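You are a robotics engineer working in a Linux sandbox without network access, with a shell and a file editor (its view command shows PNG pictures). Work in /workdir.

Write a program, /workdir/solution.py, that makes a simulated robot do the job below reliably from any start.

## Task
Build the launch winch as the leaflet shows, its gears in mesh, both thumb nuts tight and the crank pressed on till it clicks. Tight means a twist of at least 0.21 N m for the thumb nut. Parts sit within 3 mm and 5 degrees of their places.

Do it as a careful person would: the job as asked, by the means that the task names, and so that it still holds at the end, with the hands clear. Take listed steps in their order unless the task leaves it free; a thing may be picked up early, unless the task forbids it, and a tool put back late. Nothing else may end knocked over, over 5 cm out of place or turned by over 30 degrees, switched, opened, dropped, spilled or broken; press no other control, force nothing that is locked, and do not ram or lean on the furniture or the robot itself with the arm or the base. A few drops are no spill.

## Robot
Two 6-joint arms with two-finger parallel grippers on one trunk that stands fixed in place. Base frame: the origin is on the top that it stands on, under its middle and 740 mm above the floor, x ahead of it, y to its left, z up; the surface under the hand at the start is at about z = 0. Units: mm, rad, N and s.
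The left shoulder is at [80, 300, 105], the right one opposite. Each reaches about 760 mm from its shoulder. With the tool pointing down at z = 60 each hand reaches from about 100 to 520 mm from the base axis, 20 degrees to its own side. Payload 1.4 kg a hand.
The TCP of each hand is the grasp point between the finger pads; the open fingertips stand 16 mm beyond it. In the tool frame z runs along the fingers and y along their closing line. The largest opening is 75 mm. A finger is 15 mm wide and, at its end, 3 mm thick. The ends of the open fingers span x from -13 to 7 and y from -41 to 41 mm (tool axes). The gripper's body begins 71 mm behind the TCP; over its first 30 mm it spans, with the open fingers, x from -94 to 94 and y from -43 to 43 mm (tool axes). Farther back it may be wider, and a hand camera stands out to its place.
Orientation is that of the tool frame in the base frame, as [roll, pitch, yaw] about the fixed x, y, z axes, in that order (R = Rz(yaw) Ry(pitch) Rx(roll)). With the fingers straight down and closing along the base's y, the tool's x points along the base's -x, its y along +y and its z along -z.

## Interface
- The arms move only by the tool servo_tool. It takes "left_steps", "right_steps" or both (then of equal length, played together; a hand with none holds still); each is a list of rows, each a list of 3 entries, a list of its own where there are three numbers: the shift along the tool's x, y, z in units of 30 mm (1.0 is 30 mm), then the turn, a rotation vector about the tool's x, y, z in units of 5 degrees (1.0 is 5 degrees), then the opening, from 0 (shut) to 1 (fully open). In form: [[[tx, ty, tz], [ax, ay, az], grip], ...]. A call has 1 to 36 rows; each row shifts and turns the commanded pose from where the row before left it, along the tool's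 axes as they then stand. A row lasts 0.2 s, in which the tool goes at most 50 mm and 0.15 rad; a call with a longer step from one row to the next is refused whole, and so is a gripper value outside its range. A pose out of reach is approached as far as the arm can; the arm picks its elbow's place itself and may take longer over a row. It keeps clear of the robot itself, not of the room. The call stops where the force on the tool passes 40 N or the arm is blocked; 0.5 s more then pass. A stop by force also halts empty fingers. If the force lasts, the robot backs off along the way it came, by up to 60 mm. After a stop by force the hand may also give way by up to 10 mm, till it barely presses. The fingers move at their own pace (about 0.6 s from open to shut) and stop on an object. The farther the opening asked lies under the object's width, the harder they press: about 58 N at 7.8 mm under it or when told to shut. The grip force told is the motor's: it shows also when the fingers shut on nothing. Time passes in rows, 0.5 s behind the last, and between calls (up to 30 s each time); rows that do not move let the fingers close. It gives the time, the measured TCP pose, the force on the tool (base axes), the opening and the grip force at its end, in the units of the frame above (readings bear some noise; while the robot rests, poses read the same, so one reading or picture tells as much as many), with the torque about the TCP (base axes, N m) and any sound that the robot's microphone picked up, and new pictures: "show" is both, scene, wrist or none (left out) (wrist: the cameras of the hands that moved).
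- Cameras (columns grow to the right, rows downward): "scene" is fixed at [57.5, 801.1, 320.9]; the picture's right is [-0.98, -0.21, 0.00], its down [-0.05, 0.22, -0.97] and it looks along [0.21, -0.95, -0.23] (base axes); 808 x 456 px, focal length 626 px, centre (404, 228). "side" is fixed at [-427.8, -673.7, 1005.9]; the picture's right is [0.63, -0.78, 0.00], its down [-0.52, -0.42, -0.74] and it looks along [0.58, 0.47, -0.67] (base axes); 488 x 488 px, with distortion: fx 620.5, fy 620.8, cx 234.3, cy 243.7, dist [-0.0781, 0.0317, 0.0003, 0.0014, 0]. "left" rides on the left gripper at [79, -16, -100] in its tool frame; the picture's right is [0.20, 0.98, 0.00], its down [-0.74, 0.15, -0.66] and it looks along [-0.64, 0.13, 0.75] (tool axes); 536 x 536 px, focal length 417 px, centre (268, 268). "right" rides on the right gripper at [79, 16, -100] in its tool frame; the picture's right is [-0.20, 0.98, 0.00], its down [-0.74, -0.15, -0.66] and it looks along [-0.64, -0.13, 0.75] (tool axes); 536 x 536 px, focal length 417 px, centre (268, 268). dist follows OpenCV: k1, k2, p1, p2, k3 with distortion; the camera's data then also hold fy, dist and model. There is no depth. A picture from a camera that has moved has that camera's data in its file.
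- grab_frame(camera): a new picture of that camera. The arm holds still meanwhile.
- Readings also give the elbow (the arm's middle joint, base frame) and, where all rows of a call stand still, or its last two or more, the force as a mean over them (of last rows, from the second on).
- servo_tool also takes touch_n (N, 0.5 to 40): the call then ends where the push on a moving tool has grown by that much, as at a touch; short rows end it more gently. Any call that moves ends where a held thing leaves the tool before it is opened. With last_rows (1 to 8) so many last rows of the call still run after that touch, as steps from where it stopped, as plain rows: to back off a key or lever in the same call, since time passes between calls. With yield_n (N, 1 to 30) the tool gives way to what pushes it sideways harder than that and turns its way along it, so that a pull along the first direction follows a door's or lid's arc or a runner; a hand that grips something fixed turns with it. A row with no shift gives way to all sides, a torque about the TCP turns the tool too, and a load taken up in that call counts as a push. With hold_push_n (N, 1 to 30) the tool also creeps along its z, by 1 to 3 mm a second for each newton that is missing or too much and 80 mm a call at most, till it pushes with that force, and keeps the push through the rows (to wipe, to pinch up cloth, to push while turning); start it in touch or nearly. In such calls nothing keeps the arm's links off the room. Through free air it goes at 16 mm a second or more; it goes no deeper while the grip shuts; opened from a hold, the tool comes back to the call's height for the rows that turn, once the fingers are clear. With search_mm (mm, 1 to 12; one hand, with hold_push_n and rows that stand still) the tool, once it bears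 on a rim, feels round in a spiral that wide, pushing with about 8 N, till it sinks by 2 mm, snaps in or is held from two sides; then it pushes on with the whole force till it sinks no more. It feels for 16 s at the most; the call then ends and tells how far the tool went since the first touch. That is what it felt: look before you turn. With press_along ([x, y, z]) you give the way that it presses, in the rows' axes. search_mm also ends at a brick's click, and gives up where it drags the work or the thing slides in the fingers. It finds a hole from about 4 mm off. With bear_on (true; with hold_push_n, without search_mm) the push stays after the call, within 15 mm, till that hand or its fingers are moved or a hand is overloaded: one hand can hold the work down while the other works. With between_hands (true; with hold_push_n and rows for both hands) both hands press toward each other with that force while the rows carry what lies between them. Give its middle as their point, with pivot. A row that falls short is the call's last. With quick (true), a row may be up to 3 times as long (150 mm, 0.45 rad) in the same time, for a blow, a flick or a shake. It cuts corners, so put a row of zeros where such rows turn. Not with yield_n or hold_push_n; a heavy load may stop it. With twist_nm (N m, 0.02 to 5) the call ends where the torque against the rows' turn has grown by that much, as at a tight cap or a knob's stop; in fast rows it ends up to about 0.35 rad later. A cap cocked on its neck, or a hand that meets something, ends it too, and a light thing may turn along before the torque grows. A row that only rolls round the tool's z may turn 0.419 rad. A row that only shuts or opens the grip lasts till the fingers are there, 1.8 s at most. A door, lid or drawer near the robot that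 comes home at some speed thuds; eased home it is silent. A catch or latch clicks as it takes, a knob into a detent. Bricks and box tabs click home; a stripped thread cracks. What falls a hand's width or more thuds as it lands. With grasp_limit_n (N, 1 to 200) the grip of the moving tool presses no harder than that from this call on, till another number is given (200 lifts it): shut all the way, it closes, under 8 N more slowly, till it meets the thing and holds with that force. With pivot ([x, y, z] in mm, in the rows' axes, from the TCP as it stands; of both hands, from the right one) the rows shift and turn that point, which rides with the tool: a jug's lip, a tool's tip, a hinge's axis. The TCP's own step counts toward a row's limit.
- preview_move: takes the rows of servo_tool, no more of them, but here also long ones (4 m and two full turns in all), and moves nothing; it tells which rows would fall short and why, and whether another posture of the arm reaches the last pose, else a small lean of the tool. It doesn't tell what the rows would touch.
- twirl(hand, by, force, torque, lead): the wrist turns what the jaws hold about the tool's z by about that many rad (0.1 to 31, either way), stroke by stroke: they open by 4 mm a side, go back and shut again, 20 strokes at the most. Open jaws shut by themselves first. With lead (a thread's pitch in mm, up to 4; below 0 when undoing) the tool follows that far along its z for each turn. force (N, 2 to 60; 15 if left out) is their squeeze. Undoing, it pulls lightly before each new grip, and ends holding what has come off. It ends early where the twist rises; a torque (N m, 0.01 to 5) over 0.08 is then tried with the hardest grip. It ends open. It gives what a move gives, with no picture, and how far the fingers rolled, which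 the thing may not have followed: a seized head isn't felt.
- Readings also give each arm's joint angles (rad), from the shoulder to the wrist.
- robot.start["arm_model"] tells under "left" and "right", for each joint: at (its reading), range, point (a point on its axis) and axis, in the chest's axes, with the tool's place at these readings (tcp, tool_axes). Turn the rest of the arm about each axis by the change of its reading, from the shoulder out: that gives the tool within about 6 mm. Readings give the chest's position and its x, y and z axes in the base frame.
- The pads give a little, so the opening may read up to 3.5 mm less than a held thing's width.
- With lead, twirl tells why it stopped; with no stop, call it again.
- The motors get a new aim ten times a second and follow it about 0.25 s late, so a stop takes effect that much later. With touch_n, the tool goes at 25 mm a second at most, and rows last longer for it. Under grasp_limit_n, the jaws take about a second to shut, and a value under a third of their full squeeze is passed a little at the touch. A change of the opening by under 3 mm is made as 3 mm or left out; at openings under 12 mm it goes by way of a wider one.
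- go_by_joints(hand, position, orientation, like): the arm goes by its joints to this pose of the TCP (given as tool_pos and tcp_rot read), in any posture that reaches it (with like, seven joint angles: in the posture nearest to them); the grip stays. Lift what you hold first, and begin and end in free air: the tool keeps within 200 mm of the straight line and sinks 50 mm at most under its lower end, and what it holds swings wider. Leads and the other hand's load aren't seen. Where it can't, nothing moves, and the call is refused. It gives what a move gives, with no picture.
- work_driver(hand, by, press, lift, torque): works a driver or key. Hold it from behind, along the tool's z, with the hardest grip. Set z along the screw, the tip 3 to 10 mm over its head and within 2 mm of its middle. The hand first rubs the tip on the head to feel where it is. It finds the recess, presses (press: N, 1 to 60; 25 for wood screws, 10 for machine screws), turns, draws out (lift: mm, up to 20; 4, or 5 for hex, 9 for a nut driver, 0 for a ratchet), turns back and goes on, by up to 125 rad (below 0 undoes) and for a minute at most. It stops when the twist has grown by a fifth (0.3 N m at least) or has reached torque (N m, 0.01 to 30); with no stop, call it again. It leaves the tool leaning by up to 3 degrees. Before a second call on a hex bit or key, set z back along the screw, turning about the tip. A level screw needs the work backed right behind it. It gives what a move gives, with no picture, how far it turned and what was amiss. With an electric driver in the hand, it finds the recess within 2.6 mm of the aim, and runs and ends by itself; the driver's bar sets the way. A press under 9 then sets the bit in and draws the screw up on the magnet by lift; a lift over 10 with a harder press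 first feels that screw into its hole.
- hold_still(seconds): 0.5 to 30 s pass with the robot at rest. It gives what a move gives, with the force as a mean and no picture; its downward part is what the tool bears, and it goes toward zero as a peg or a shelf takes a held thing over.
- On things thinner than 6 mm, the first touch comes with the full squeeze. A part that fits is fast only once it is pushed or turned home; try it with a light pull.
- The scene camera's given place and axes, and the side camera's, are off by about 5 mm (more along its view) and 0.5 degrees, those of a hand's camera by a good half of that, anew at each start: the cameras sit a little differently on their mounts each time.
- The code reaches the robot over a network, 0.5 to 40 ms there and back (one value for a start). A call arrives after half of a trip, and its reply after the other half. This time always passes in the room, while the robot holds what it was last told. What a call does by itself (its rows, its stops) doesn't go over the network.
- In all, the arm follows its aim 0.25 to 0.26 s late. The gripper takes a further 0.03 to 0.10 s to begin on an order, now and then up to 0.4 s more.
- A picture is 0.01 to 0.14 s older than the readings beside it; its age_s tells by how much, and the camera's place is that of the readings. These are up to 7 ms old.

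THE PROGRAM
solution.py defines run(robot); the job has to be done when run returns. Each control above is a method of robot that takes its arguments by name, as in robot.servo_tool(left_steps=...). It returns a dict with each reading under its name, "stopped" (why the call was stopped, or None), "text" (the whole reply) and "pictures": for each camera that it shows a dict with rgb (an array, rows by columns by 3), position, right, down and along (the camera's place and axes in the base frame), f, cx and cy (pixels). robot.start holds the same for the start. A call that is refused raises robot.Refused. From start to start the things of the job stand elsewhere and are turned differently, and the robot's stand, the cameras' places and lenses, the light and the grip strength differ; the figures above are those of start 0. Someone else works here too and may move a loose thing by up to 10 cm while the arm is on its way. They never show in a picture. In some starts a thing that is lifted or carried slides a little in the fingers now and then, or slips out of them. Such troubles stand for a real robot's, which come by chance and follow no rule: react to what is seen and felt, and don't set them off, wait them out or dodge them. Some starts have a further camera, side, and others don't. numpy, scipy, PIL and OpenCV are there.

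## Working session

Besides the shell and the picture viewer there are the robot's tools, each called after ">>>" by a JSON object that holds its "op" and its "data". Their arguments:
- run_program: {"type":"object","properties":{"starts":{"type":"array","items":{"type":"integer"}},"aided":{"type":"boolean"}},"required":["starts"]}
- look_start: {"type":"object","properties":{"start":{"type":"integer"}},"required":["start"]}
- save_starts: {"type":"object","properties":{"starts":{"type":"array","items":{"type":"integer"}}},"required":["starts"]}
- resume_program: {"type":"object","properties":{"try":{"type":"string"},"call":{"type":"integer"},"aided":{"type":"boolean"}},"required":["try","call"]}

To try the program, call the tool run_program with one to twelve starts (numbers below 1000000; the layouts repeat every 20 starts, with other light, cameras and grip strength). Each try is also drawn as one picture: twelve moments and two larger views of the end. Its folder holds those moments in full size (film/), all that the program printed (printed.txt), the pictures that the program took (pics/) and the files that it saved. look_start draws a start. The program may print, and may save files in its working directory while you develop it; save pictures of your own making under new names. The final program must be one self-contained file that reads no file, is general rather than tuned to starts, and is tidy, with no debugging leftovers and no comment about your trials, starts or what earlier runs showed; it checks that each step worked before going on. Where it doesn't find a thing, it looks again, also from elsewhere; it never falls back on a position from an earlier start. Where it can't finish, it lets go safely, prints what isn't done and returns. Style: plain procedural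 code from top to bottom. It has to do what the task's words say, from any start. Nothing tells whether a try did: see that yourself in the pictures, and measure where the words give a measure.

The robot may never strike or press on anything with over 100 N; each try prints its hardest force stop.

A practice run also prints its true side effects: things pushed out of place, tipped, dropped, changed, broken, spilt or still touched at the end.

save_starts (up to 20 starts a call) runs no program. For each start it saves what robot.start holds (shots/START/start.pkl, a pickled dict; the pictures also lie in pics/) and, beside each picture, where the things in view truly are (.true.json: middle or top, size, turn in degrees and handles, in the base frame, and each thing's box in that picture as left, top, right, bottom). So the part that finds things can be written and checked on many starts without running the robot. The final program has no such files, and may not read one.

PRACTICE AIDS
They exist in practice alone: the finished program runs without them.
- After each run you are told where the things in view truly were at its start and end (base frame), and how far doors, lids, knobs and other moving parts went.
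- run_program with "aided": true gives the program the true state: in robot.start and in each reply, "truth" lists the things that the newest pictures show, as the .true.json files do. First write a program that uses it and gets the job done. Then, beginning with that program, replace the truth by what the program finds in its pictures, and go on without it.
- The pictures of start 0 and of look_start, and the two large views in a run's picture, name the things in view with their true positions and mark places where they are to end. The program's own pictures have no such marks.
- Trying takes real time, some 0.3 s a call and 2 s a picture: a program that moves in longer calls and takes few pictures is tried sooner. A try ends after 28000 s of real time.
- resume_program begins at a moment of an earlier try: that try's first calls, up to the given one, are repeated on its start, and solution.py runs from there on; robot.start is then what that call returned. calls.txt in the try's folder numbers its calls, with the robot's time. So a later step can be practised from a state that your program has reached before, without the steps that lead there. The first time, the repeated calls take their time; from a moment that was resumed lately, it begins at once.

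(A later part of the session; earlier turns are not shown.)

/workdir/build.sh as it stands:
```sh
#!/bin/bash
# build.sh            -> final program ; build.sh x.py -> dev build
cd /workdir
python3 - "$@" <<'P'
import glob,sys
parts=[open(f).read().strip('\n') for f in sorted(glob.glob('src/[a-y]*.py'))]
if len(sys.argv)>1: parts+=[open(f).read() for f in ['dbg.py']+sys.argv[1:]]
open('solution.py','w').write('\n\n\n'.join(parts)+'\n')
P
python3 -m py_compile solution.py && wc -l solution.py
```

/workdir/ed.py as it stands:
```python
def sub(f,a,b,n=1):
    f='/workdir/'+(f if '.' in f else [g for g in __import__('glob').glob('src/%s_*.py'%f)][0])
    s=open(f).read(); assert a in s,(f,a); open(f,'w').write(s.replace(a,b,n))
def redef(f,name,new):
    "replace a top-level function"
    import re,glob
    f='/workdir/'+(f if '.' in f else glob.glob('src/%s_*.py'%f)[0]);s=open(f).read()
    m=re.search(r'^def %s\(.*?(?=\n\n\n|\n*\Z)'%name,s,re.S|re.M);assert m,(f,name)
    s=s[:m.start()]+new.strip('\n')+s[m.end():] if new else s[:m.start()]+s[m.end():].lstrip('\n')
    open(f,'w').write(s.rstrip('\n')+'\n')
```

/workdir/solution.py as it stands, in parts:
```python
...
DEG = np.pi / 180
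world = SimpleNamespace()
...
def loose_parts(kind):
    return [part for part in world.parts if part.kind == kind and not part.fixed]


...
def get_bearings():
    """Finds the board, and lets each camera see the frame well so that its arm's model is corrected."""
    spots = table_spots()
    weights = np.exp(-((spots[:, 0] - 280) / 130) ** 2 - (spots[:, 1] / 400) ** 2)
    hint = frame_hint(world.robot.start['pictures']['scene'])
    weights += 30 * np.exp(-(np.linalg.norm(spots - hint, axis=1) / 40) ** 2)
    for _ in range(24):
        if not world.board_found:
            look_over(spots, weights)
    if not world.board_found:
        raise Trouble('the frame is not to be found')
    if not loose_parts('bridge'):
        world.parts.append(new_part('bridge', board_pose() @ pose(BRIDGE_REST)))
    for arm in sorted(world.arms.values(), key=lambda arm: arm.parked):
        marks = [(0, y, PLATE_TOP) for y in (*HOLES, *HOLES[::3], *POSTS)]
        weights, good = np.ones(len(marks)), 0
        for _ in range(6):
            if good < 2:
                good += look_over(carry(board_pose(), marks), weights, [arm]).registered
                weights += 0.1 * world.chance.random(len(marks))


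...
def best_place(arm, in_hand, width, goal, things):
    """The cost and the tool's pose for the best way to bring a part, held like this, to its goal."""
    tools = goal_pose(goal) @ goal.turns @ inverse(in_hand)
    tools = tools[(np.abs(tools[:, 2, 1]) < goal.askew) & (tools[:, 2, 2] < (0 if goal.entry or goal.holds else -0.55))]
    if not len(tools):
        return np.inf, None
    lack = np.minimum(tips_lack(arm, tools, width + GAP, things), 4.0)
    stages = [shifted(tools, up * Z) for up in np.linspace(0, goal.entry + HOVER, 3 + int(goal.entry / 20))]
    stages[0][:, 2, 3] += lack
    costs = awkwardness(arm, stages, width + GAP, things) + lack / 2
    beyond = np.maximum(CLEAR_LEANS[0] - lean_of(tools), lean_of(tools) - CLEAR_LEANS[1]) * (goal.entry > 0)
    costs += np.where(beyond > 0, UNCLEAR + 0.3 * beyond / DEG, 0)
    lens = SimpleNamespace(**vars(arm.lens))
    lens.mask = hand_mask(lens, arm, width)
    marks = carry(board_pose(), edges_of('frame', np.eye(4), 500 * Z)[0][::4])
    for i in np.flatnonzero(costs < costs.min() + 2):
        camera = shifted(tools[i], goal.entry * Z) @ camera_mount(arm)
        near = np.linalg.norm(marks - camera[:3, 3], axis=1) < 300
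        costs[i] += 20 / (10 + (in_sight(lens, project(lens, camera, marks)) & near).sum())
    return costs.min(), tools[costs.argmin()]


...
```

View /workdir/v/a.png

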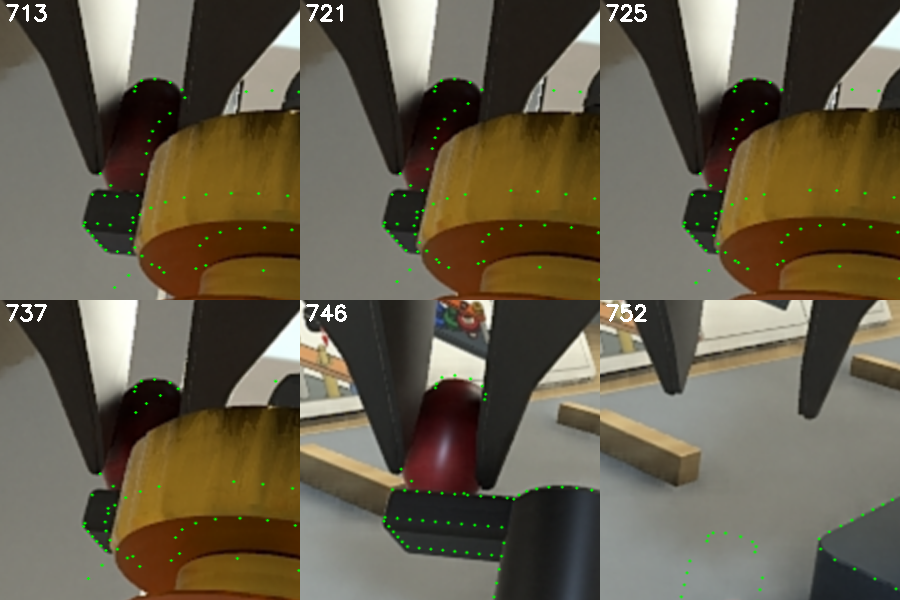

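```bash
cd /workdir; ./tf 029_start149 0 2000 | grep "locate\|! \|relay\|shove\|STEP\|FALLEN" | grep -v "! bring\|! reach_down" | cut -c1-125 | head -70
```

```text
#43 === STEP axle 17.0
#43 locate axle 0.90 d209 [-60.0 178.1 8.9 | 0.0 0.1 yaw 0.2]
#78 === STEP axle -23.0
#78 locate axle 0.94 d204 [-60.1 214.1 9.1 | 0.6 0.7 yaw 0.2]
#97 locate axle 0.94 d192 [-59.9 250.0 8.9 | 0.2 -0.0 yaw -0.1]
#125 === STEP axle -63.0
#125 locate axle 0.66 d390 [100.7 -16.2 13.7 | 6.7 83.3 yaw 83.3]
#129 locate axle 0.68 d188 [89.9 -32.6 26.9 | 16.7 73.3 yaw 73.3]
#134   ! pick_up the axle cannot be taken as it lies
#137 locate axle 0.63 d199 [101.4 -18.2 13.7 | 9.0 81.0 yaw 81.0]
#137 relay None
#137 relay None
#137 best_shove axle [101.4 -18.2 13.7 | 9.0 81.0 yaw 81.0] right [99.6 -31.4 26.4 | 0.1 8.0 yaw -91.0] [-0.26  0.97  0.  ]
#151 MARK shove clock 327
#151 locate axle 0.61 d178 [24.7 -42.1 31.7 | -19.2 70.8 yaw 109.2]
#151 relay ('right', '73.6', '[40.9 -158.0 13.2 | 86.7 -3.3 yaw -93.3]')
#159   ! pick_up the axle is not in the fingers
#169 locate axle 0.68 d189 [95.4 -23.1 27.1 | 10.8 79.2 yaw 79.2]
#169 relay ('right', '72.8', '[109.1 -162.0 13.6 | -86.7 3.3 yaw 86.7]')
#190 locate axle 0.90 d294 [96.8 -45.7 13.1 | 18.9 71.1 yaw -109.2]
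#192 locate axle 0.77 d189 [96.5 -43.4 14.9 | 20.7 69.0 yaw -109.1]
#192 relay ('right', '34.1', '[41.0 -158.0 17.2 | 85.3 -3.4 yaw -94.6]')
#203   ! pick_up the fingers met something over the part
#212 locate axle 0.81 d180 [130.8 19.8 13.7 | -16.6 -73.4 yaw 73.4]
#212 relay ('right', '42.0', '[66.3 278.5 13.2 | 57.1 -32.9 yaw 57.1]')
#261 === STEP pinion 57.0
#261 locate pinion 0.85 d274 [-163.4 286.9 -0.5 | -0.0 0.1 yaw 0.7]
#295 === STEP short spacer -23.0
#295 locate short spacer 0.98 d328 [-70.2 -178.2 8.2 | 0.0 0.0 yaw -1.7]
#325 === STEP tall spacer -63.0
#325 locate tall spacer 0.96 d163 [-69.5 -232.4 8.6 | -0.0 0.0 yaw -1.6]
#362 === STEP blue gear 17.0
#362 locate blue gear 0.91 d310 [128.9 -272.9 7.5 | 0.1 0.2 yaw 15.6]
#396 === STEP green gear -23.0
#396 locate green gear 0.95 d217 [11.5 282.9 8.0 | -0.0 0.1 yaw -40.2]
#427 === STEP drum -63.0
#427 locate drum 0.86 d210 [-6.2 -213.8 6.8 | 0.1 0.0 yaw -8.5]
#437   ! pick_up the arm was stopped: stopped in row 5 (right hand): the held thing left the tool; the commanded pose is now 
#446 locate drum 0.89 d330 [-5.8 -209.3 7.5 | -0.0 0.1 yaw -4.5]
#492 === STEP bridge 0
#492 locate bridge 0.69 d295 [119.3 -73.7 26.1 | -0.0 0.0 yaw -60.2]
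#495   ! pick_up the bridge is not where it was
#503 locate bridge 0.88 d191 [120.0 -76.7 17.2 | 2.5 8.7 yaw -60.4]
#524 locate bridge 0.70 d256 [119.8 -73.6 16.9 | 3.3 7.1 yaw -59.9]
#553 === STEP nut 105.0
#553 locate nut 1.00 d275 [35.4 177.7 8.6 | -0.0 -0.0 yaw -1.0]
#689 === STEP nut -105.0
#689 locate nut 0.80 d169 [-28.9 -288.7 8.9 | -0.0 0.0 yaw 0.9]
#810 === STEP crank 57.0
#810 locate crank 0.87 d249 [169.5 172.4 20.3 | -75.9 14.1 yaw -103.9]
#813 locate crank 0.88 d190 [167.1 173.3 17.8 | -74.3 15.7 yaw -105.7]
#813 relay ('left', '8.0', '[27.3 164.9 19.8 | -39.3 50.7 yaw -140.8]')
#834 locate crank 0.76 d175 [27.1 165.4 19.5 | -38.8 51.1 yaw -141.7]
#834 relay ('left', '5.2', '[11.6 180.1 10.3 | 10.0 -0.2 yaw -1.1]')
#853 locate crank 0.67 d191 [12.5 179.3 9.1 | -0.0 0.0 yaw -48.7]
```

```bash
cd /workdir; python3 - <<'P'
from ed import *
sub('i',"UNCLEAR + 0.3 * beyond / DEG","UNCLEAR + 1.2 * beyond / DEG")
sub('h',"""    if not loose_parts('bridge'):
        world.parts.append(""","""    if not loose_parts('bridge'):
        # Till the bridge is seen, the hands keep off its rests; it is looked at closely before it is taken.
        world.parts.append(""")
P
./build.sh; cp -r src v/src_round2; cp solution.py v/final_round2.py; md5sum solution.py; grep -n "open(\|pickle\|import \|truth\|print(" solution.py
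```

```text
2890 solution.py
f100af840ac31bd2e6cb3ad40e40214d  solution.py
7:from functools import cache
8:from types import SimpleNamespace
10:import cv2
11:import numpy as np
12:from scipy.spatial import ConvexHull
13:from scipy.spatial.transform import Rotation
1260:def footprint(view, mask):
1280:    pixel, (middle, slimness), starts, guesses = np.argwhere(blob).mean(0)[::-1], footprint(view, blob), [], []
1294:            at, slim = footprint(view, shape)
2829:            print(f'Trying again: {trouble}.')
2882:        print('The winch is built.')
2884:        print(f'Giving up, as {trouble}. Not done: ' + ', '.join(step.kind for step in undone))
2890:        print('The hands could not be taken clear.')
```

>>> {"op": "run_program", "data": {"starts": [152,153,154,155,156,157,158,159,166,167,170,181], "aided": false}}

```text
start 152: the program ran to its end; ended at 1291 s after 711 calls; force stops 0; side effects: none; picture: runs/030_start152/film.png
truly, at the start (base frame, mm): steel axle middle [225.0, 190.0, 44.0], turned -90.0 degrees; steel axle middle [225.0, 154.0, 44.0], turned -90.0 degrees; steel axle middle [225.0, 118.0, 44.0], turned -90.0 degrees; pinion shaft middle [128.0, 190.0, 42.0], turned 40.0 degrees; short spacer middle [229.0, -258.0, 14.0], turned 85.0 degrees; tall spacer middle [241.0, -220.0, 18.0], turned 161.0 degrees; double gear middle [456.0, -372.0, 32.0], turned -77.0 degrees; double gear middle [320.0, 214.0, 27.0], turned 56.0 degrees; drum gear middle [300.0, -240.0, 23.0], turned -80.0 degrees; bridge plate middle [408.0, -60.0, 23.0], turned -90.0 degrees; thumb nut middle [452.0, -5.0, 16.0], turned -180.0 degrees; thumb nut middle [292.0, -351.0, 16.0], turned 127.0 degrees; winch crank middle [370.0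, 97.0, 19.0], turned -34.0 degrees; duster middle [281.0, 464.0, 18.0], its own corners [[375.0, 516.0, 5.0], [372.0, 429.0, 10.0], [190.0, 457.0, 1.0], [243.0, 550.0, 1.0]], 25% lying open; winch frame middle [285.0, -60.0, 51.0], turned -90.0 degrees; winch board middle [320.0, -60.0, 11.0], turned -90.0 degrees
truly, at the end (base frame, mm): steel axle middle [285.0, -123.0, 48.0], turned -165.0 degrees; steel axle middle [286.0, -83.0, 48.0], turned -105.0 degrees; steel axle middle [286.0, -43.0, 48.0], turned -62.0 degrees; pinion shaft middle [286.0, -3.0, 55.0], turned 45.0 degrees; short spacer middle [285.0, -83.0, 32.0], turned -116.0 degrees; tall spacer middle [285.0, -123.0, 36.0], turned 154.0 degrees; double gear middle [286.0, -43.0, 50.0], turned -83.0 degrees; double gear middle [286.0, -84.0, 54.0], turned -29.0 degrees; drum gear middle [285.0, -123.0, 59.0], turned 24.0 degrees; bridge plate middle [286.0, -60.0, 77.0], turned -90.0 degrees; thumb nut middle [286.0, 45.0, 88.0], turned 121.0 degrees; thumb nut middle [285.0, -165.0, 88.0], turned 172.0 degrees; winch crank middle [293.0, -10.0, 103.0], turned -45.0 degrees; duster middle [281.0, 464.0, 18.0], its own corners [[375.0, 516.0, 5.0], [372.0, 429.0, 10.0], [190.0, 457.0, 1.0], [243.0, 550.0, 1.0]], 25% lying open; teal t-shirt middle [293.0, -561.0, 32.0], its own corners (two of the hem, then the upper outer ends) [[214.0, -565.0, 1.0], [286.0, -557.0, 1.0], [342.0, -659.0, 1.0], [238.0, -484.0, 1.0]], the middle of its top edge [377.0, -583.0, 5.0], 21% lying open; red tape gun middle [364.0, 819.0, 29.0], turned 10.0 degrees
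The winch is built.

start 153: the program ran to its end; ended at 1718 s after 881 calls; force stops 0; side effects: none; picture: runs/030_start153/film.png
truly, at the start (base frame, mm): steel axle middle [225.0, 90.0, 44.0], turned -90.0 degrees; steel axle middle [225.0, 54.0, 44.0], turned -90.0 degrees; steel axle middle [225.0, 18.0, 44.0], turned -90.0 degrees; pinion shaft middle [53.0, 87.0, 42.0], turned -63.0 degrees; short spacer middle [239.0, -392.0, 14.0], turned -67.0 degrees; tall spacer middle [301.0, -409.0, 18.0], turned 170.0 degrees; double gear middle [467.0, -453.0, 32.0], turned -24.0 degrees; double gear middle [303.0, 104.0, 27.0], turned -40.0 degrees; drum gear middle [349.0, -339.0, 23.0], turned -173.0 degrees; bridge plate middle [408.0, -160.0, 23.0], turned -90.0 degrees; thumb nut middle [334.0, -10.0, 16.0], turned 78.0 degrees; thumb nut middle [250.0, -458.0, 16.0], turned 148.0 degrees; winch crank middle [359.0, -227.0, 19.0], turned -120.0 degrees; duster middle [281.0, 364.0, 18.0], its own corners [[375.0, 416.0, 5.0], [372.0, 329.0, 10.0], [190.0, 357.0, 1.0], [243.0, 450.0, 1.0]], 25% lying open; winch board middle [320.0, -160.0, 11.0], turned -90.0 degrees; winch frame middle [285.0, -160.0, 51.0], turned -90.0 degrees
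truly, at the end (base frame, mm): steel axle middle [285.0, -223.0, 48.0], turned -136.0 degrees; steel axle middle [285.0, -183.0, 48.0], turned -119.0 degrees; steel axle middle [285.0, -143.0, 48.0], turned -62.0 degrees; pinion shaft middle [285.0, -103.0, 55.0], turned -74.0 degrees; short spacer middle [285.0, -183.0, 32.0], turned 67.0 degrees; tall spacer middle [285.0, -223.0, 36.0], turned -157.0 degrees; double gear middle [285.0, -143.0, 50.0], turned -8.0 degrees; double gear middle [285.0, -183.0, 54.0], turned -62.0 degrees; drum gear middle [285.0, -223.0, 59.0], turned -103.0 degrees; bridge plate middle [286.0, -160.0, 77.0], turned -90.0 degrees; thumb nut middle [285.0, -55.0, 88.0], turned -15.0 degrees; thumb nut middle [285.0, -265.0, 88.0], turned 97.0 degrees; winch crank middle [280.0, -112.0, 103.0], turned -120.0 degrees; duster middle [281.0, 364.0, 18.0], its own corners [[375.0, 416.0, 5.0], [372.0, 329.0, 10.0], [190.0, 357.0, 1.0], [243.0, 450.0, 1.0]], 25% lying open; teal t-shirt middle [293.0, -661.0, 32.0], its own corners (two of the hem, then the upper outer ends) [[214.0, -665.0, 1.0], [286.0, -657.0, 1.0], [342.0, -759.0, 1.0], [238.0, -584.0, 1.0]], the middle of its top edge [377.0, -683.0, 5.0], 21% lying open; red tape gun middle [364.0, 719.0, 29.0], turned 10.0 degrees
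Trying again: the pinion is not in the fingers.
Trying again: the pinion is not in the fingers.
Trying again: there is no free way.
Trying again: there is no free way.
Trying again: there is no free way.
The winch is built.

start 154: the program ran to its end; ended at 1345 s after 749 calls; force stops 0; side effects: none; picture: runs/030_start154/film.png
truly, at the start (base frame, mm): steel axle middle [225.0, 90.0, 44.0], turned -90.0 degrees; steel axle middle [225.0, 54.0, 44.0], turned -90.0 degrees; steel axle middle [225.0, 18.0, 44.0], turned -90.0 degrees; pinion shaft middle [108.0, 170.0, 42.0], turned 132.0 degrees; short spacer middle [207.0, -348.0, 14.0], turned 150.0 degrees; tall spacer middle [272.0, -410.0, 18.0], turned -58.0 degrees; double gear middle [374.0, -454.0, 32.0], turned -119.0 degrees; double gear middle [340.0, 150.0, 27.0], turned -140.0 degrees; drum gear middle [300.0, -340.0, 23.0], turned -80.0 degrees; bridge plate middle [408.0, -160.0, 23.0], turned -90.0 degrees; thumb nut middle [277.0, 13.0, 16.0], turned 3.0 degrees; thumb nut middle [230.0, -446.0, 16.0], turned -90.0 degrees; winch crank middle [446.0, -70.0, 19.0], turned -62.0 degrees; duster middle [281.0, 364.0, 18.0], its own corners [[375.0, 416.0, 5.0], [372.0, 329.0, 10.0], [190.0, 357.0, 1.0], [243.0, 450.0, 1.0]], 25% lying open; winch board middle [320.0, -160.0, 11.0], turned -90.0 degrees; winch frame middle [285.0, -160.0, 51.0], turned -90.0 degrees
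truly, at the end (base frame, mm): steel axle middle [286.0, -223.0, 48.0], turned -91.0 degrees; steel axle middle [286.0, -183.0, 48.0], turned -117.0 degrees; steel axle middle [286.0, -143.0, 48.0], turned -151.0 degrees; pinion shaft middle [286.0, -104.0, 55.0], turned 119.0 degrees; short spacer middle [286.0, -183.0, 32.0], turned -161.0 degrees; tall spacer middle [286.0, -223.0, 36.0], turned -27.0 degrees; double gear middle [286.0, -144.0, 50.0], turned -168.0 degrees; double gear middle [286.0, -183.0, 54.0], turned 162.0 degrees; drum gear middle [286.0, -224.0, 59.0], turned -31.0 degrees; bridge plate middle [286.0, -161.0, 77.0], turned -90.0 degrees; thumb nut middle [286.0, -55.0, 88.0], turned 150.0 degrees; thumb nut middle [286.0, -265.0, 88.0], turned -134.0 degrees; winch crank middle [280.0, -113.0, 102.0], turned -121.0 degrees; duster middle [281.0, 364.0, 18.0], its own corners [[375.0, 416.0, 5.0], [372.0, 329.0, 10.0], [190.0, 357.0, 1.0], [243.0, 450.0, 1.0]], 25% lying open; teal t-shirt middle [293.0, -661.0, 32.0], its own corners (two of the hem, then the upper outer ends) [[214.0, -665.0, 1.0], [286.0, -657.0, 1.0], [342.0, -759.0, 1.0], [238.0, -584.0, 1.0]], the middle of its top edge [377.0, -683.0, 5.0], 21% lying open; red tape gun middle [364.0, 719.0, 29.0], turned 10.0 degrees
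Trying again: the green gear is not in the fingers.
The winch is built.

start 155: the program ran to its end; ended at 1242 s after 671 calls; force stops 0; side effects: none; picture: runs/030_start155/film.png
truly, at the start (base frame, mm): steel axle middle [225.0, 190.0, 44.0], turned -90.0 degrees; steel axle middle [225.0, 154.0, 44.0], turned -90.0 degrees; steel axle middle [225.0, 118.0, 44.0], turned -90.0 degrees; pinion shaft middle [115.0, 136.0, 42.0], turned 90.0 degrees; short spacer middle [249.0, -303.0, 14.0], turned -48.0 degrees; tall spacer middle [212.0, -262.0, 18.0], turned 95.0 degrees; double gear middle [478.0, -342.0, 30.0], turned 172.0 degrees; double gear middle [331.0, 172.0, 27.0], turned 78.0 degrees; drum gear middle [389.0, -262.0, 23.0], turned -178.0 degrees; bridge plate middle [408.0, -60.0, 23.0], turned -90.0 degrees; thumb nut middle [335.0, 96.0, 16.0], turned -29.0 degrees; thumb nut middle [348.0, -346.0, 16.0], turned 162.0 degrees; winch crank middle [420.0, 132.0, 29.0], turned -60.0 degrees; duster middle [281.0, 464.0, 18.0], its own corners [[375.0, 516.0, 5.0], [372.0, 429.0, 10.0], [190.0, 457.0, 1.0], [243.0, 550.0, 1.0]], 25% lying open; winch frame middle [285.0, -60.0, 51.0], turned -90.0 degrees; winch board middle [320.0, -60.0, 11.0], turned -90.0 degrees
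truly, at the end (base frame, mm): steel axle middle [286.0, -123.0, 48.0], turned -105.0 degrees; steel axle middle [286.0, -83.0, 48.0], turned -105.0 degrees; steel axle middle [286.0, -43.0, 48.0], turned -89.0 degrees; pinion shaft middle [286.0, -3.0, 55.0], turned -166.0 degrees; short spacer middle [286.0, -83.0, 32.0], turned 85.0 degrees; tall spacer middle [286.0, -123.0, 36.0], turned -145.0 degrees; double gear middle [286.0, -43.0, 50.0], turned 174.0 degrees; double gear middle [286.0, -83.0, 54.0], turned 80.0 degrees; drum gear middle [286.0, -123.0, 59.0], turned -87.0 degrees; bridge plate middle [286.0, -59.0, 77.0], turned -90.0 degrees; thumb nut middle [286.0, 45.0, 88.0], turned -104.0 degrees; thumb nut middle [286.0, -165.0, 88.0], turned -134.0 degrees; winch crank middle [278.0, -10.0, 103.0], turned -135.0 degrees; duster middle [281.0, 464.0, 18.0], its own corners [[375.0, 516.0, 5.0], [372.0, 429.0, 10.0], [190.0, 457.0, 1.0], [243.0, 550.0, 1.0]], 25% lying open; teal t-shirt middle [293.0, -561.0, 32.0], its own corners (two of the hem, then the upper outer ends) [[214.0, -565.0, 1.0], [286.0, -557.0, 1.0], [342.0, -659.0, 1.0], [238.0, -484.0, 1.0]], the middle of its top edge [377.0, -583.0, 5.0], 21% lying open; red tape gun middle [364.0, 819.0, 29.0], turned 10.0 degrees
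The winch is built.

start 156: the program ran to its end; ended at 1342 s after 719 calls; force stops 0; side effects: none; picture: runs/030_start156/film.png
truly, at the start (base frame, mm): steel axle middle [225.0, 240.0, 44.0], turned -90.0 degrees; steel axle middle [225.0, 204.0, 44.0], turned -90.0 degrees; steel axle middle [225.0, 168.0, 44.0], turned -90.0 degrees; pinion shaft middle [231.0, 320.0, 42.0], turned 76.0 degrees; short spacer middle [242.0, -196.0, 14.0], turned -19.0 degrees; tall spacer middle [256.0, -248.0, 18.0], turned 106.0 degrees; double gear middle [351.0, -299.0, 32.0], turned 107.0 degrees; double gear middle [307.0, 309.0, 27.0], turned 70.0 degrees; drum gear middle [300.0, -190.0, 23.0], turned -80.0 degrees; bridge plate middle [408.0, -10.0, 23.0], turned -90.0 degrees; thumb nut middle [360.0, 41.0, 16.0], turned 75.0 degrees; thumb nut middle [215.0, -367.0, 7.0], turned -92.0 degrees; winch crank middle [461.0, 22.0, 19.0], turned 115.0 degrees; teal t-shirt middle [293.0, -511.0, 32.0], its own corners (two of the hem, then the upper outer ends) [[214.0, -515.0, 1.0], [286.0, -507.0, 1.0], [342.0, -609.0, 1.0], [238.0, -434.0, 1.0]], the middle of its top edge [377.0, -533.0, 5.0], 21% lying open; duster middle [281.0, 514.0, 18.0], its own corners [[375.0, 566.0, 5.0], [372.0, 479.0, 10.0], [190.0, 507.0, 1.0], [243.0, 600.0, 1.0]], 25% lying open; winch frame middle [285.0, -10.0, 51.0], turned -90.0 degrees
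truly, at the end (base frame, mm): steel axle middle [285.0, -73.0, 48.0], turned -45.0 degrees; steel axle middle [285.0, -33.0, 48.0], turned -61.0 degrees; steel axle middle [285.0, 7.0, 48.0], turned -76.0 degrees; pinion shaft middle [285.0, 47.0, 55.0], turned 105.0 degrees; short spacer middle [285.0, -33.0, 32.0], turned 60.0 degrees; tall spacer middle [285.0, -73.0, 36.0], turned 109.0 degrees; double gear middle [285.0, 7.0, 50.0], turned 84.0 degrees; double gear middle [285.0, -33.0, 54.0], turned 3.0 degrees; drum gear middle [285.0, -73.0, 59.0], turned 25.0 degrees; bridge plate middle [285.0, -10.0, 77.0], turned -90.0 degrees; thumb nut middle [285.0, 95.0, 88.0], turned -34.0 degrees; thumb nut middle [285.0, -115.0, 88.0], turned -92.0 degrees; winch crank middle [292.0, 40.0, 103.0], turned -44.0 degrees; teal t-shirt middle [293.0, -511.0, 32.0], its own corners (two of the hem, then the upper outer ends) [[214.0, -515.0, 1.0], [286.0, -507.0, 1.0], [342.0, -609.0, 1.0], [238.0, -434.0, 1.0]], the middle of its top edge [377.0, -533.0, 5.0], 21% lying open; duster middle [281.0, 514.0, 18.0], its own corners [[375.0, 566.0, 5.0], [372.0, 479.0, 10.0], [190.0, 507.0, 1.0], [243.0, 600.0, 1.0]], 25% lying open
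The winch is built.

start 157: the program ran to its end; ended at 1308 s after 738 calls; force stops 0; side effects: none; picture: runs/030_start157/film.png
truly, at the start (base frame, mm): steel axle middle [175.0, 90.0, 44.0], turned -90.0 degrees; steel axle middle [175.0, 54.0, 44.0], turned -90.0 degrees; steel axle middle [175.0, 18.0, 44.0], turned -90.0 degrees; pinion shaft middle [59.0, 94.0, 42.0], turned 69.0 degrees; short spacer middle [170.0, -391.0, 14.0], turned -106.0 degrees; tall spacer middle [226.0, -439.0, 18.0], turned 86.0 degrees; double gear middle [294.0, -427.0, 32.0], turned -7.0 degrees; double gear middle [254.0, 122.0, 27.0], turned 20.0 degrees; drum gear middle [394.0, -330.0, 23.0], turned -87.0 degrees; bridge plate middle [358.0, -160.0, 23.0], turned -90.0 degrees; thumb nut middle [264.0, 36.0, 16.0], turned -54.0 degrees; thumb nut middle [399.0, -443.0, 16.0], turned 149.0 degrees; winch crank middle [323.0, 43.0, 19.0], turned 169.0 degrees; winch leaflet middle [545.0, -186.0, 133.0], turned -92.0 degrees; duster middle [231.0, 364.0, 18.0], its own corners [[325.0, 416.0, 5.0], [322.0, 329.0, 10.0], [140.0, 357.0, 1.0], [193.0, 450.0, 1.0]], 25% lying open; winch board middle [270.0, -160.0, 11.0], turned -90.0 degrees
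truly, at the end (base frame, mm): steel axle middle [235.0, -223.0, 48.0], turned -77.0 degrees; steel axle middle [236.0, -183.0, 48.0], turned -117.0 degrees; steel axle middle [236.0, -143.0, 48.0], turned -151.0 degrees; pinion shaft middle [236.0, -104.0, 55.0], turned 45.0 degrees; double gear middle [236.0, -143.0, 50.0], turned -33.0 degrees; double gear middle [235.0, -183.0, 54.0], turned 0.0 degrees; drum gear middle [235.0, -223.0, 59.0], turned -52.0 degrees; bridge plate middle [236.0, -161.0, 77.0], turned -90.0 degrees; thumb nut middle [236.0, -55.0, 88.0], turned -102.0 degrees; thumb nut middle [235.0, -265.0, 88.0], turned 92.0 degrees; winch crank middle [230.0, -113.0, 102.0], turned -120.0 degrees; duster middle [231.0, 364.0, 18.0], its own corners [[325.0, 416.0, 5.0], [322.0, 329.0, 10.0], [140.0, 357.0, 1.0], [193.0, 450.0, 1.0]], 25% lying open; teal t-shirt middle [243.0, -661.0, 32.0], its own corners (two of the hem, then the upper outer ends) [[164.0, -665.0, 1.0], [236.0, -657.0, 1.0], [292.0, -759.0, 1.0], [188.0, -584.0, 1.0]], the middle of its top edge [327.0, -683.0, 5.0], 21% lying open; red tape gun middle [314.0, 719.0, 29.0], turned 10.0 degrees; winch frame middle [236.0, -160.0, 51.0], turned -90.0 degrees; winch board middle [270.0, -160.0, 11.0], turned -90.0 degrees
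The winch is built.

start 158: the program ran to its end; ended at 1256 s after 702 calls; force stops 0; side effects: none; picture: runs/030_start158/film.png
truly, at the start (base frame, mm): steel axle middle [225.0, 240.0, 44.0], turned -90.0 degrees; steel axle middle [225.0, 204.0, 44.0], turned -90.0 degrees; steel axle middle [225.0, 168.0, 44.0], turned -90.0 degrees; pinion shaft middle [123.0, 225.0, 42.0], turned 96.0 degrees; short spacer middle [217.0, -220.0, 14.0], turned -143.0 degrees; tall spacer middle [265.0, -290.0, 18.0], turned 179.0 degrees; double gear middle [355.0, -257.0, 32.0], turned 70.0 degrees; double gear middle [340.0, 284.0, 27.0], turned 39.0 degrees; drum gear middle [445.0, -175.0, 23.0], turned 170.0 degrees; bridge plate middle [408.0, -10.0, 23.0], turned -90.0 degrees; thumb nut middle [306.0, 157.0, 16.0], turned -46.0 degrees; thumb nut middle [417.0, -340.0, 9.0], turned 75.0 degrees; winch crank middle [457.0, -60.0, 19.0], turned 80.0 degrees; teal t-shirt middle [293.0, -511.0, 32.0], its own corners (two of the hem, then the upper outer ends) [[214.0, -515.0, 1.0], [286.0, -507.0, 1.0], [342.0, -609.0, 1.0], [238.0, -434.0, 1.0]], the middle of its top edge [377.0, -533.0, 5.0], 21% lying open; duster middle [281.0, 514.0, 18.0], its own corners [[375.0, 566.0, 5.0], [372.0, 479.0, 10.0], [190.0, 507.0, 1.0], [243.0, 600.0, 1.0]], 25% lying open; winch frame middle [285.0, -10.0, 51.0], turned -90.0 degrees
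truly, at the end (base frame, mm): steel axle middle [286.0, -73.0, 48.0], turned -63.0 degrees; steel axle middle [285.0, -33.0, 48.0], turned -78.0 degrees; steel axle middle [286.0, 7.0, 48.0], turned -45.0 degrees; pinion shaft middle [286.0, 47.0, 55.0], turned -13.0 degrees; short spacer middle [286.0, -33.0, 32.0], turned -52.0 degrees; tall spacer middle [285.0, -73.0, 36.0], turned -180.0 degrees; double gear middle [286.0, 7.0, 50.0], turned 57.0 degrees; double gear middle [285.0, -34.0, 54.0], turned -24.0 degrees; drum gear middle [286.0, -73.0, 59.0], turned -106.0 degrees; bridge plate middle [285.0, -11.0, 77.0], turned -90.0 degrees; thumb nut middle [286.0, 95.0, 88.0], turned -142.0 degrees; thumb nut middle [286.0, -115.0, 88.0], turned -173.0 degrees; winch crank middle [281.0, 38.0, 103.0], turned -119.0 degrees; teal t-shirt middle [293.0, -511.0, 32.0], its own corners (two of the hem, then the upper outer ends) [[214.0, -515.0, 1.0], [286.0, -507.0, 1.0], [342.0, -609.0, 1.0], [238.0, -434.0, 1.0]], the middle of its top edge [377.0, -533.0, 5.0], 21% lying open; duster middle [281.0, 514.0, 18.0], its own corners [[375.0, 566.0, 5.0], [372.0, 479.0, 10.0], [190.0, 507.0, 1.0], [243.0, 600.0, 1.0]], 25% lying open
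The winch is built.

start 159: the program ran to its end; ended at 1362 s after 731 calls; force stops 0; side effects: none; picture: runs/030_start159/film.png
truly, at the start (base frame, mm): steel axle middle [175.0, 140.0, 44.0], turned -90.0 degrees; steel axle middle [175.0, 104.0, 44.0], turned -90.0 degrees; steel axle middle [175.0, 68.0, 44.0], turned -90.0 degrees; pinion shaft middle [71.0, 126.0, 42.0], turned 178.0 degrees; short spacer middle [165.0, -288.0, 14.0], turned -90.0 degrees; tall spacer middle [183.0, -330.0, 18.0], turned -114.0 degrees; double gear middle [314.0, -438.0, 30.0], turned 102.0 degrees; double gear middle [307.0, 159.0, 27.0], turned 100.0 degrees; drum gear middle [250.0, -290.0, 23.0], turned -80.0 degrees; bridge plate middle [358.0, -110.0, 23.0], turned -90.0 degrees; thumb nut middle [213.0, 55.0, 16.0], turned 123.0 degrees; thumb nut middle [243.0, -407.0, 16.0], turned -43.0 degrees; winch crank middle [334.0, 57.0, 19.0], turned -134.0 degrees; duster middle [231.0, 414.0, 18.0], its own corners [[325.0, 466.0, 5.0], [322.0, 379.0, 10.0], [140.0, 407.0, 1.0], [193.0, 500.0, 1.0]], 25% lying open; winch board middle [270.0, -110.0, 11.0], turned -90.0 degrees; winch frame middle [235.0, -110.0, 51.0], turned -90.0 degrees
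truly, at the end (base frame, mm): steel axle middle [236.0, -173.0, 48.0], turned -135.0 degrees; steel axle middle [237.0, -133.0, 48.0], turned -63.0 degrees; steel axle middle [236.0, -93.0, 48.0], turned 60.0 degrees; pinion shaft middle [236.0, -54.0, 55.0], turned 168.0 degrees; short spacer middle [236.0, -133.0, 32.0], turned 46.0 degrees; tall spacer middle [236.0, -174.0, 36.0], turned 52.0 degrees; double gear middle [236.0, -93.0, 50.0], turned -136.0 degrees; double gear middle [236.0, -133.0, 54.0], turned 97.0 degrees; drum gear middle [236.0, -174.0, 59.0], turned 10.0 degrees; bridge plate middle [237.0, -111.0, 77.0], turned -90.0 degrees; thumb nut middle [236.0, -5.0, 88.0], turned 90.0 degrees; thumb nut middle [237.0, -215.0, 88.0], turned 13.0 degrees; winch crank middle [241.0, -45.0, 103.0], turned 60.0 degrees; duster middle [231.0, 414.0, 18.0], its own corners [[325.0, 466.0, 5.0], [322.0, 379.0, 10.0], [140.0, 407.0, 1.0], [193.0, 500.0, 1.0]], 25% lying open; teal t-shirt middle [243.0, -611.0, 32.0], its own corners (two of the hem, then the upper outer ends) [[164.0, -615.0, 1.0], [236.0, -607.0, 1.0], [292.0, -709.0, 1.0], [188.0, -534.0, 1.0]], the middle of its top edge [327.0, -633.0, 5.0], 21% lying open; red tape gun middle [314.0, 769.0, 29.0], turned 10.0 degrees
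Trying again: the arm was stopped: stopped in row 12 (left hand): the held thing left the tool; the commanded pose is now the measured one.
The winch is built.

start 166: the program ran to its end; ended at 1477 s after 790 calls; force stops 0; side effects: none; picture: runs/030_start166/film.png
truly, at the start (base frame, mm): steel axle middle [225.0, 390.0, 44.0], turned -90.0 degrees; steel axle middle [225.0, 354.0, 44.0], turned -90.0 degrees; steel axle middle [225.0, 318.0, 44.0], turned -90.0 degrees; pinion shaft middle [117.0, 484.0, 42.0], turned -140.0 degrees; short spacer middle [215.0, -38.0, 14.0], turned -90.0 degrees; tall spacer middle [228.0, -74.0, 18.0], turned -19.0 degrees; double gear middle [383.0, -144.0, 32.0], turned 28.0 degrees; double gear middle [379.0, 410.0, 27.0], turned 103.0 degrees; drum gear middle [300.0, -40.0, 23.0], turned -80.0 degrees; bridge plate middle [408.0, 140.0, 23.0], turned -90.0 degrees; thumb nut middle [356.0, 169.0, 16.0], turned -66.0 degrees; thumb nut middle [290.0, -187.0, 12.0], turned 11.0 degrees; winch crank middle [434.0, 313.0, 19.0], turned 123.0 degrees; teal t-shirt middle [293.0, -361.0, 32.0], its own corners (two of the hem, then the upper outer ends) [[214.0, -365.0, 1.0], [286.0, -357.0, 1.0], [342.0, -459.0, 1.0], [238.0, -284.0, 1.0]], the middle of its top edge [377.0, -383.0, 5.0], 21% lying open; winch board middle [320.0, 140.0, 11.0], turned -90.0 degrees; winch frame middle [285.0, 140.0, 51.0], turned -90.0 degrees
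truly, at the end (base frame, mm): steel axle middle [285.0, 77.0, 48.0], turned -90.0 degrees; steel axle middle [285.0, 157.0, 48.0], turned -120.0 degrees; steel axle middle [285.0, 117.0, 48.0], turned -45.0 degrees; pinion shaft middle [285.0, 197.0, 55.0], turned 105.0 degrees; short spacer middle [285.0, 117.0, 32.0], turned -112.0 degrees; tall spacer middle [284.0, 77.0, 36.0], turned -20.0 degrees; double gear middle [285.0, 157.0, 50.0], turned 109.0 degrees; double gear middle [285.0, 117.0, 54.0], turned 44.0 degrees; drum gear middle [285.0, 76.0, 59.0], turned -135.0 degrees; bridge plate middle [285.0, 139.0, 77.0], turned -90.0 degrees; thumb nut middle [285.0, 245.0, 88.0], turned -42.0 degrees; thumb nut middle [285.0, 35.0, 88.0], turned 122.0 degrees; winch crank middle [292.0, 189.0, 103.0], turned -44.0 degrees; teal t-shirt middle [293.0, -361.0, 32.0], its own corners (two of the hem, then the upper outer ends) [[214.0, -365.0, 1.0], [286.0, -357.0, 1.0], [342.0, -459.0, 1.0], [238.0, -284.0, 1.0]], the middle of its top edge [377.0, -383.0, 5.0], 21% lying open; duster middle [281.0, 664.0, 18.0], its own corners [[375.0, 716.0, 5.0], [372.0, 629.0, 10.0], [190.0, 657.0, 1.0], [243.0, 750.0, 1.0]], 25% lying open; winch frame middle [285.0, 140.0, 51.0], turned -90.0 degrees
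The winch is built.

start 167: the program ran to its end; ended at 1216 s after 650 calls; force stops 0; side effects: none; picture: runs/030_start167/film.png
truly, at the start (base frame, mm): steel axle middle [225.0, -10.0, 44.0], turned -90.0 degrees; steel axle middle [225.0, -46.0, 44.0], turned -90.0 degrees; steel axle middle [225.0, -82.0, 44.0], turned -90.0 degrees; pinion shaft middle [162.0, 52.0, 42.0], turned 129.0 degrees; short spacer middle [219.0, -504.0, 14.0], turned -148.0 degrees; tall spacer middle [268.0, -512.0, 18.0], turned 158.0 degrees; double gear middle [415.0, -578.0, 32.0], turned -115.0 degrees; double gear middle [372.0, 55.0, 27.0], turned -73.0 degrees; drum gear middle [380.0, -476.0, 23.0], turned -80.0 degrees; bridge plate middle [408.0, -260.0, 23.0], turned -90.0 degrees; thumb nut middle [453.0, -334.0, 16.0], turned 152.0 degrees; thumb nut middle [294.0, -578.0, 16.0], turned -70.0 degrees; winch crank middle [456.0, -70.0, 19.0], turned 149.0 degrees; winch board middle [320.0, -260.0, 11.0], turned -90.0 degrees; duster middle [281.0, 264.0, 18.0], its own corners [[375.0, 316.0, 5.0], [372.0, 229.0, 10.0], [190.0, 257.0, 1.0], [243.0, 350.0, 1.0]], 25% lying open; winch frame middle [285.0, -260.0, 51.0], turned -90.0 degrees
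truly, at the end (base frame, mm): steel axle middle [285.0, -323.0, 48.0], turned -91.0 degrees; steel axle middle [286.0, -283.0, 48.0], turned -120.0 degrees; steel axle middle [286.0, -243.0, 48.0], turned -150.0 degrees; pinion shaft middle [287.0, -203.0, 55.0], turned 119.0 degrees; short spacer middle [286.0, -283.0, 32.0], turned -131.0 degrees; tall spacer middle [285.0, -323.0, 36.0], turned -111.0 degrees; double gear middle [286.0, -243.0, 50.0], turned -91.0 degrees; double gear middle [286.0, -283.0, 54.0], turned -39.0 degrees; drum gear middle [285.0, -323.0, 59.0], turned -62.0 degrees; bridge plate middle [287.0, -260.0, 77.0], turned -91.0 degrees; thumb nut middle [287.0, -155.0, 88.0], turned 133.0 degrees; thumb nut middle [285.0, -365.0, 88.0], turned 75.0 degrees; winch crank middle [277.0, -203.0, 103.0], turned 180.0 degrees; red tape gun middle [364.0, 619.0, 29.0], turned 10.0 degrees; duster middle [281.0, 264.0, 18.0], its own corners [[375.0, 316.0, 5.0], [372.0, 229.0, 10.0], [190.0, 257.0, 1.0], [243.0, 350.0, 1.0]], 25% lying open; winch frame middle [286.0, -260.0, 51.0], turned -91.0 degrees
The winch is built.

start 170: the program ran to its end; ended at 1338 s after 697 calls; force stops 0; side effects: none; picture: runs/030_start170/film.png
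truly, at the start (base frame, mm): steel axle middle [175.0, 190.0, 44.0], turned -90.0 degrees; steel axle middle [175.0, 154.0, 44.0], turned -90.0 degrees; steel axle middle [175.0, 118.0, 44.0], turned -90.0 degrees; pinion shaft middle [23.0, 150.0, 42.0], turned 155.0 degrees; short spacer middle [172.0, -269.0, 14.0], turned 101.0 degrees; tall spacer middle [173.0, -321.0, 18.0], turned 21.0 degrees; double gear middle [259.0, -372.0, 32.0], turned 143.0 degrees; double gear middle [252.0, 180.0, 27.0], turned -85.0 degrees; drum gear middle [298.0, -229.0, 23.0], turned -92.0 degrees; bridge plate middle [358.0, -60.0, 23.0], turned -90.0 degrees; thumb nut middle [399.0, 36.0, 16.0], turned 96.0 degrees; thumb nut middle [377.0, -390.0, 9.0], turned 140.0 degrees; winch crank middle [301.0, 65.0, 19.0], turned -51.0 degrees; duster middle [231.0, 464.0, 18.0], its own corners [[325.0, 516.0, 5.0], [322.0, 429.0, 10.0], [140.0, 457.0, 1.0], [193.0, 550.0, 1.0]], 25% lying open; winch leaflet middle [541.0, -47.0, 133.0], turned -91.0 degrees; winch board middle [270.0, -60.0, 11.0], turned -90.0 degrees
truly, at the end (base frame, mm): steel axle middle [236.0, -83.0, 48.0], turned -136.0 degrees; steel axle middle [236.0, -124.0, 48.0], turned -152.0 degrees; steel axle middle [237.0, -44.0, 48.0], turned -46.0 degrees; pinion shaft middle [237.0, -4.0, 55.0], turned -164.0 degrees; short spacer middle [237.0, -84.0, 32.0], turned -115.0 degrees; tall spacer middle [236.0, -124.0, 36.0], turned -172.0 degrees; double gear middle [237.0, -44.0, 50.0], turned 108.0 degrees; double gear middle [236.0, -83.0, 54.0], turned -163.0 degrees; drum gear middle [236.0, -124.0, 59.0], turned 17.0 degrees; bridge plate middle [237.0, -61.0, 77.0], turned -91.0 degrees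; thumb nut middle [238.0, 44.0, 88.0], turned 13.0 degrees; thumb nut middle [236.0, -166.0, 88.0], turned -95.0 degrees; winch crank middle [230.0, -10.0, 103.0], turned -138.0 degrees; teal t-shirt middle [243.0, -561.0, 32.0], its own corners (two of the hem, then the upper outer ends) [[164.0, -565.0, 1.0], [236.0, -557.0, 1.0], [292.0, -659.0, 1.0], [188.0, -484.0, 1.0]], the middle of its top edge [327.0, -583.0, 5.0], 21% lying open; duster middle [231.0, 464.0, 18.0], its own corners [[325.0, 516.0, 5.0], [322.0, 429.0, 10.0], [140.0, 457.0, 1.0], [193.0, 550.0, 1.0]], 25% lying open
The winch is built.

start 181: the program ran to its end; ended at 1393 s after 717 calls; force stops 0; side effects: none; picture: runs/030_start181/film.png
truly, at the start (base frame, mm): steel axle middle [225.0, 90.0, 44.0], turned -90.0 degrees; steel axle middle [225.0, 54.0, 44.0], turned -90.0 degrees; steel axle middle [225.0, 18.0, 44.0], turned -90.0 degrees; pinion shaft middle [28.0, 131.0, 42.0], turned -120.0 degrees; short spacer middle [237.0, -361.0, 14.0], turned 6.0 degrees; tall spacer middle [268.0, -433.0, 18.0], turned -146.0 degrees; double gear middle [364.0, -457.0, 32.0], turned 40.0 degrees; double gear middle [319.0, 134.0, 27.0], turned 111.0 degrees; drum gear middle [379.0, -331.0, 23.0], turned 89.0 degrees; bridge plate middle [408.0, -160.0, 23.0], turned -90.0 degrees; thumb nut middle [263.0, 9.0, 16.0], turned 137.0 degrees; thumb nut middle [230.0, -446.0, 16.0], turned -90.0 degrees; winch crank middle [463.0, -18.0, 19.0], turned 121.0 degrees; duster middle [281.0, 364.0, 18.0], its own corners [[375.0, 416.0, 5.0], [372.0, 329.0, 10.0], [190.0, 357.0, 1.0], [243.0, 450.0, 1.0]], 25% lying open; winch board middle [320.0, -160.0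, 11.0], turned -90.0 degrees; winch frame middle [285.0, -160.0, 51.0], turned -90.0 degrees
truly, at the end (base frame, mm): steel axle middle [286.0, -223.0, 48.0], turned -92.0 degrees; steel axle middle [286.0, -183.0, 48.0], turned -119.0 degrees; steel axle middle [287.0, -143.0, 48.0], turned -62.0 degrees; pinion shaft middle [287.0, -103.0, 55.0], turned -136.0 degrees; short spacer middle [286.0, -183.0, 32.0], turned 23.0 degrees; tall spacer middle [286.0, -223.0, 36.0], turned -42.0 degrees; double gear middle [287.0, -143.0, 50.0], turned 5.0 degrees; double gear middle [286.0, -183.0, 54.0], turned 74.0 degrees; drum gear middle [286.0, -223.0, 59.0], turned 160.0 degrees; bridge plate middle [287.0, -160.0, 77.0], turned -90.0 degrees; thumb nut middle [287.0, -55.0, 88.0], turned 136.0 degrees; thumb nut middle [285.0, -265.0, 88.0], turned 69.0 degrees; winch crank middle [280.0, -96.0, 103.0], turned 135.0 degrees; duster middle [281.0, 364.0, 18.0], its own corners [[375.0, 416.0, 5.0], [372.0, 329.0, 10.0], [190.0, 357.0, 1.0], [243.0, 450.0, 1.0]], 25% lying open; teal t-shirt middle [293.0, -661.0, 32.0], its own corners (two of the hem, then the upper outer ends) [[214.0, -665.0, 1.0], [286.0, -657.0, 1.0], [342.0, -759.0, 1.0], [238.0, -584.0, 1.0]], the middle of its top edge [377.0, -683.0, 5.0], 21% lying open; red tape gun middle [364.0, 719.0, 29.0], turned 10.0 degrees
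The winch is built.
```

```bash
cd /workdir && md5sum solution.py v/final_round2.py && wc -l solution.py && ls runs | tail -15 && ls runs/030_start153
```

```text
f100af840ac31bd2e6cb3ad40e40214d  solution.py
f100af840ac31bd2e6cb3ad40e40214d  v/final_round2.py
2890 solution.py
029_start149
029_start150
029_start151
030_start152
030_start153
030_start154
030_start155
030_start156
030_start157
030_start158
030_start159
030_start166
030_start167
030_start170
030_start181
calls.txt
film
film.png
pics
printed.txt
solution.py
```

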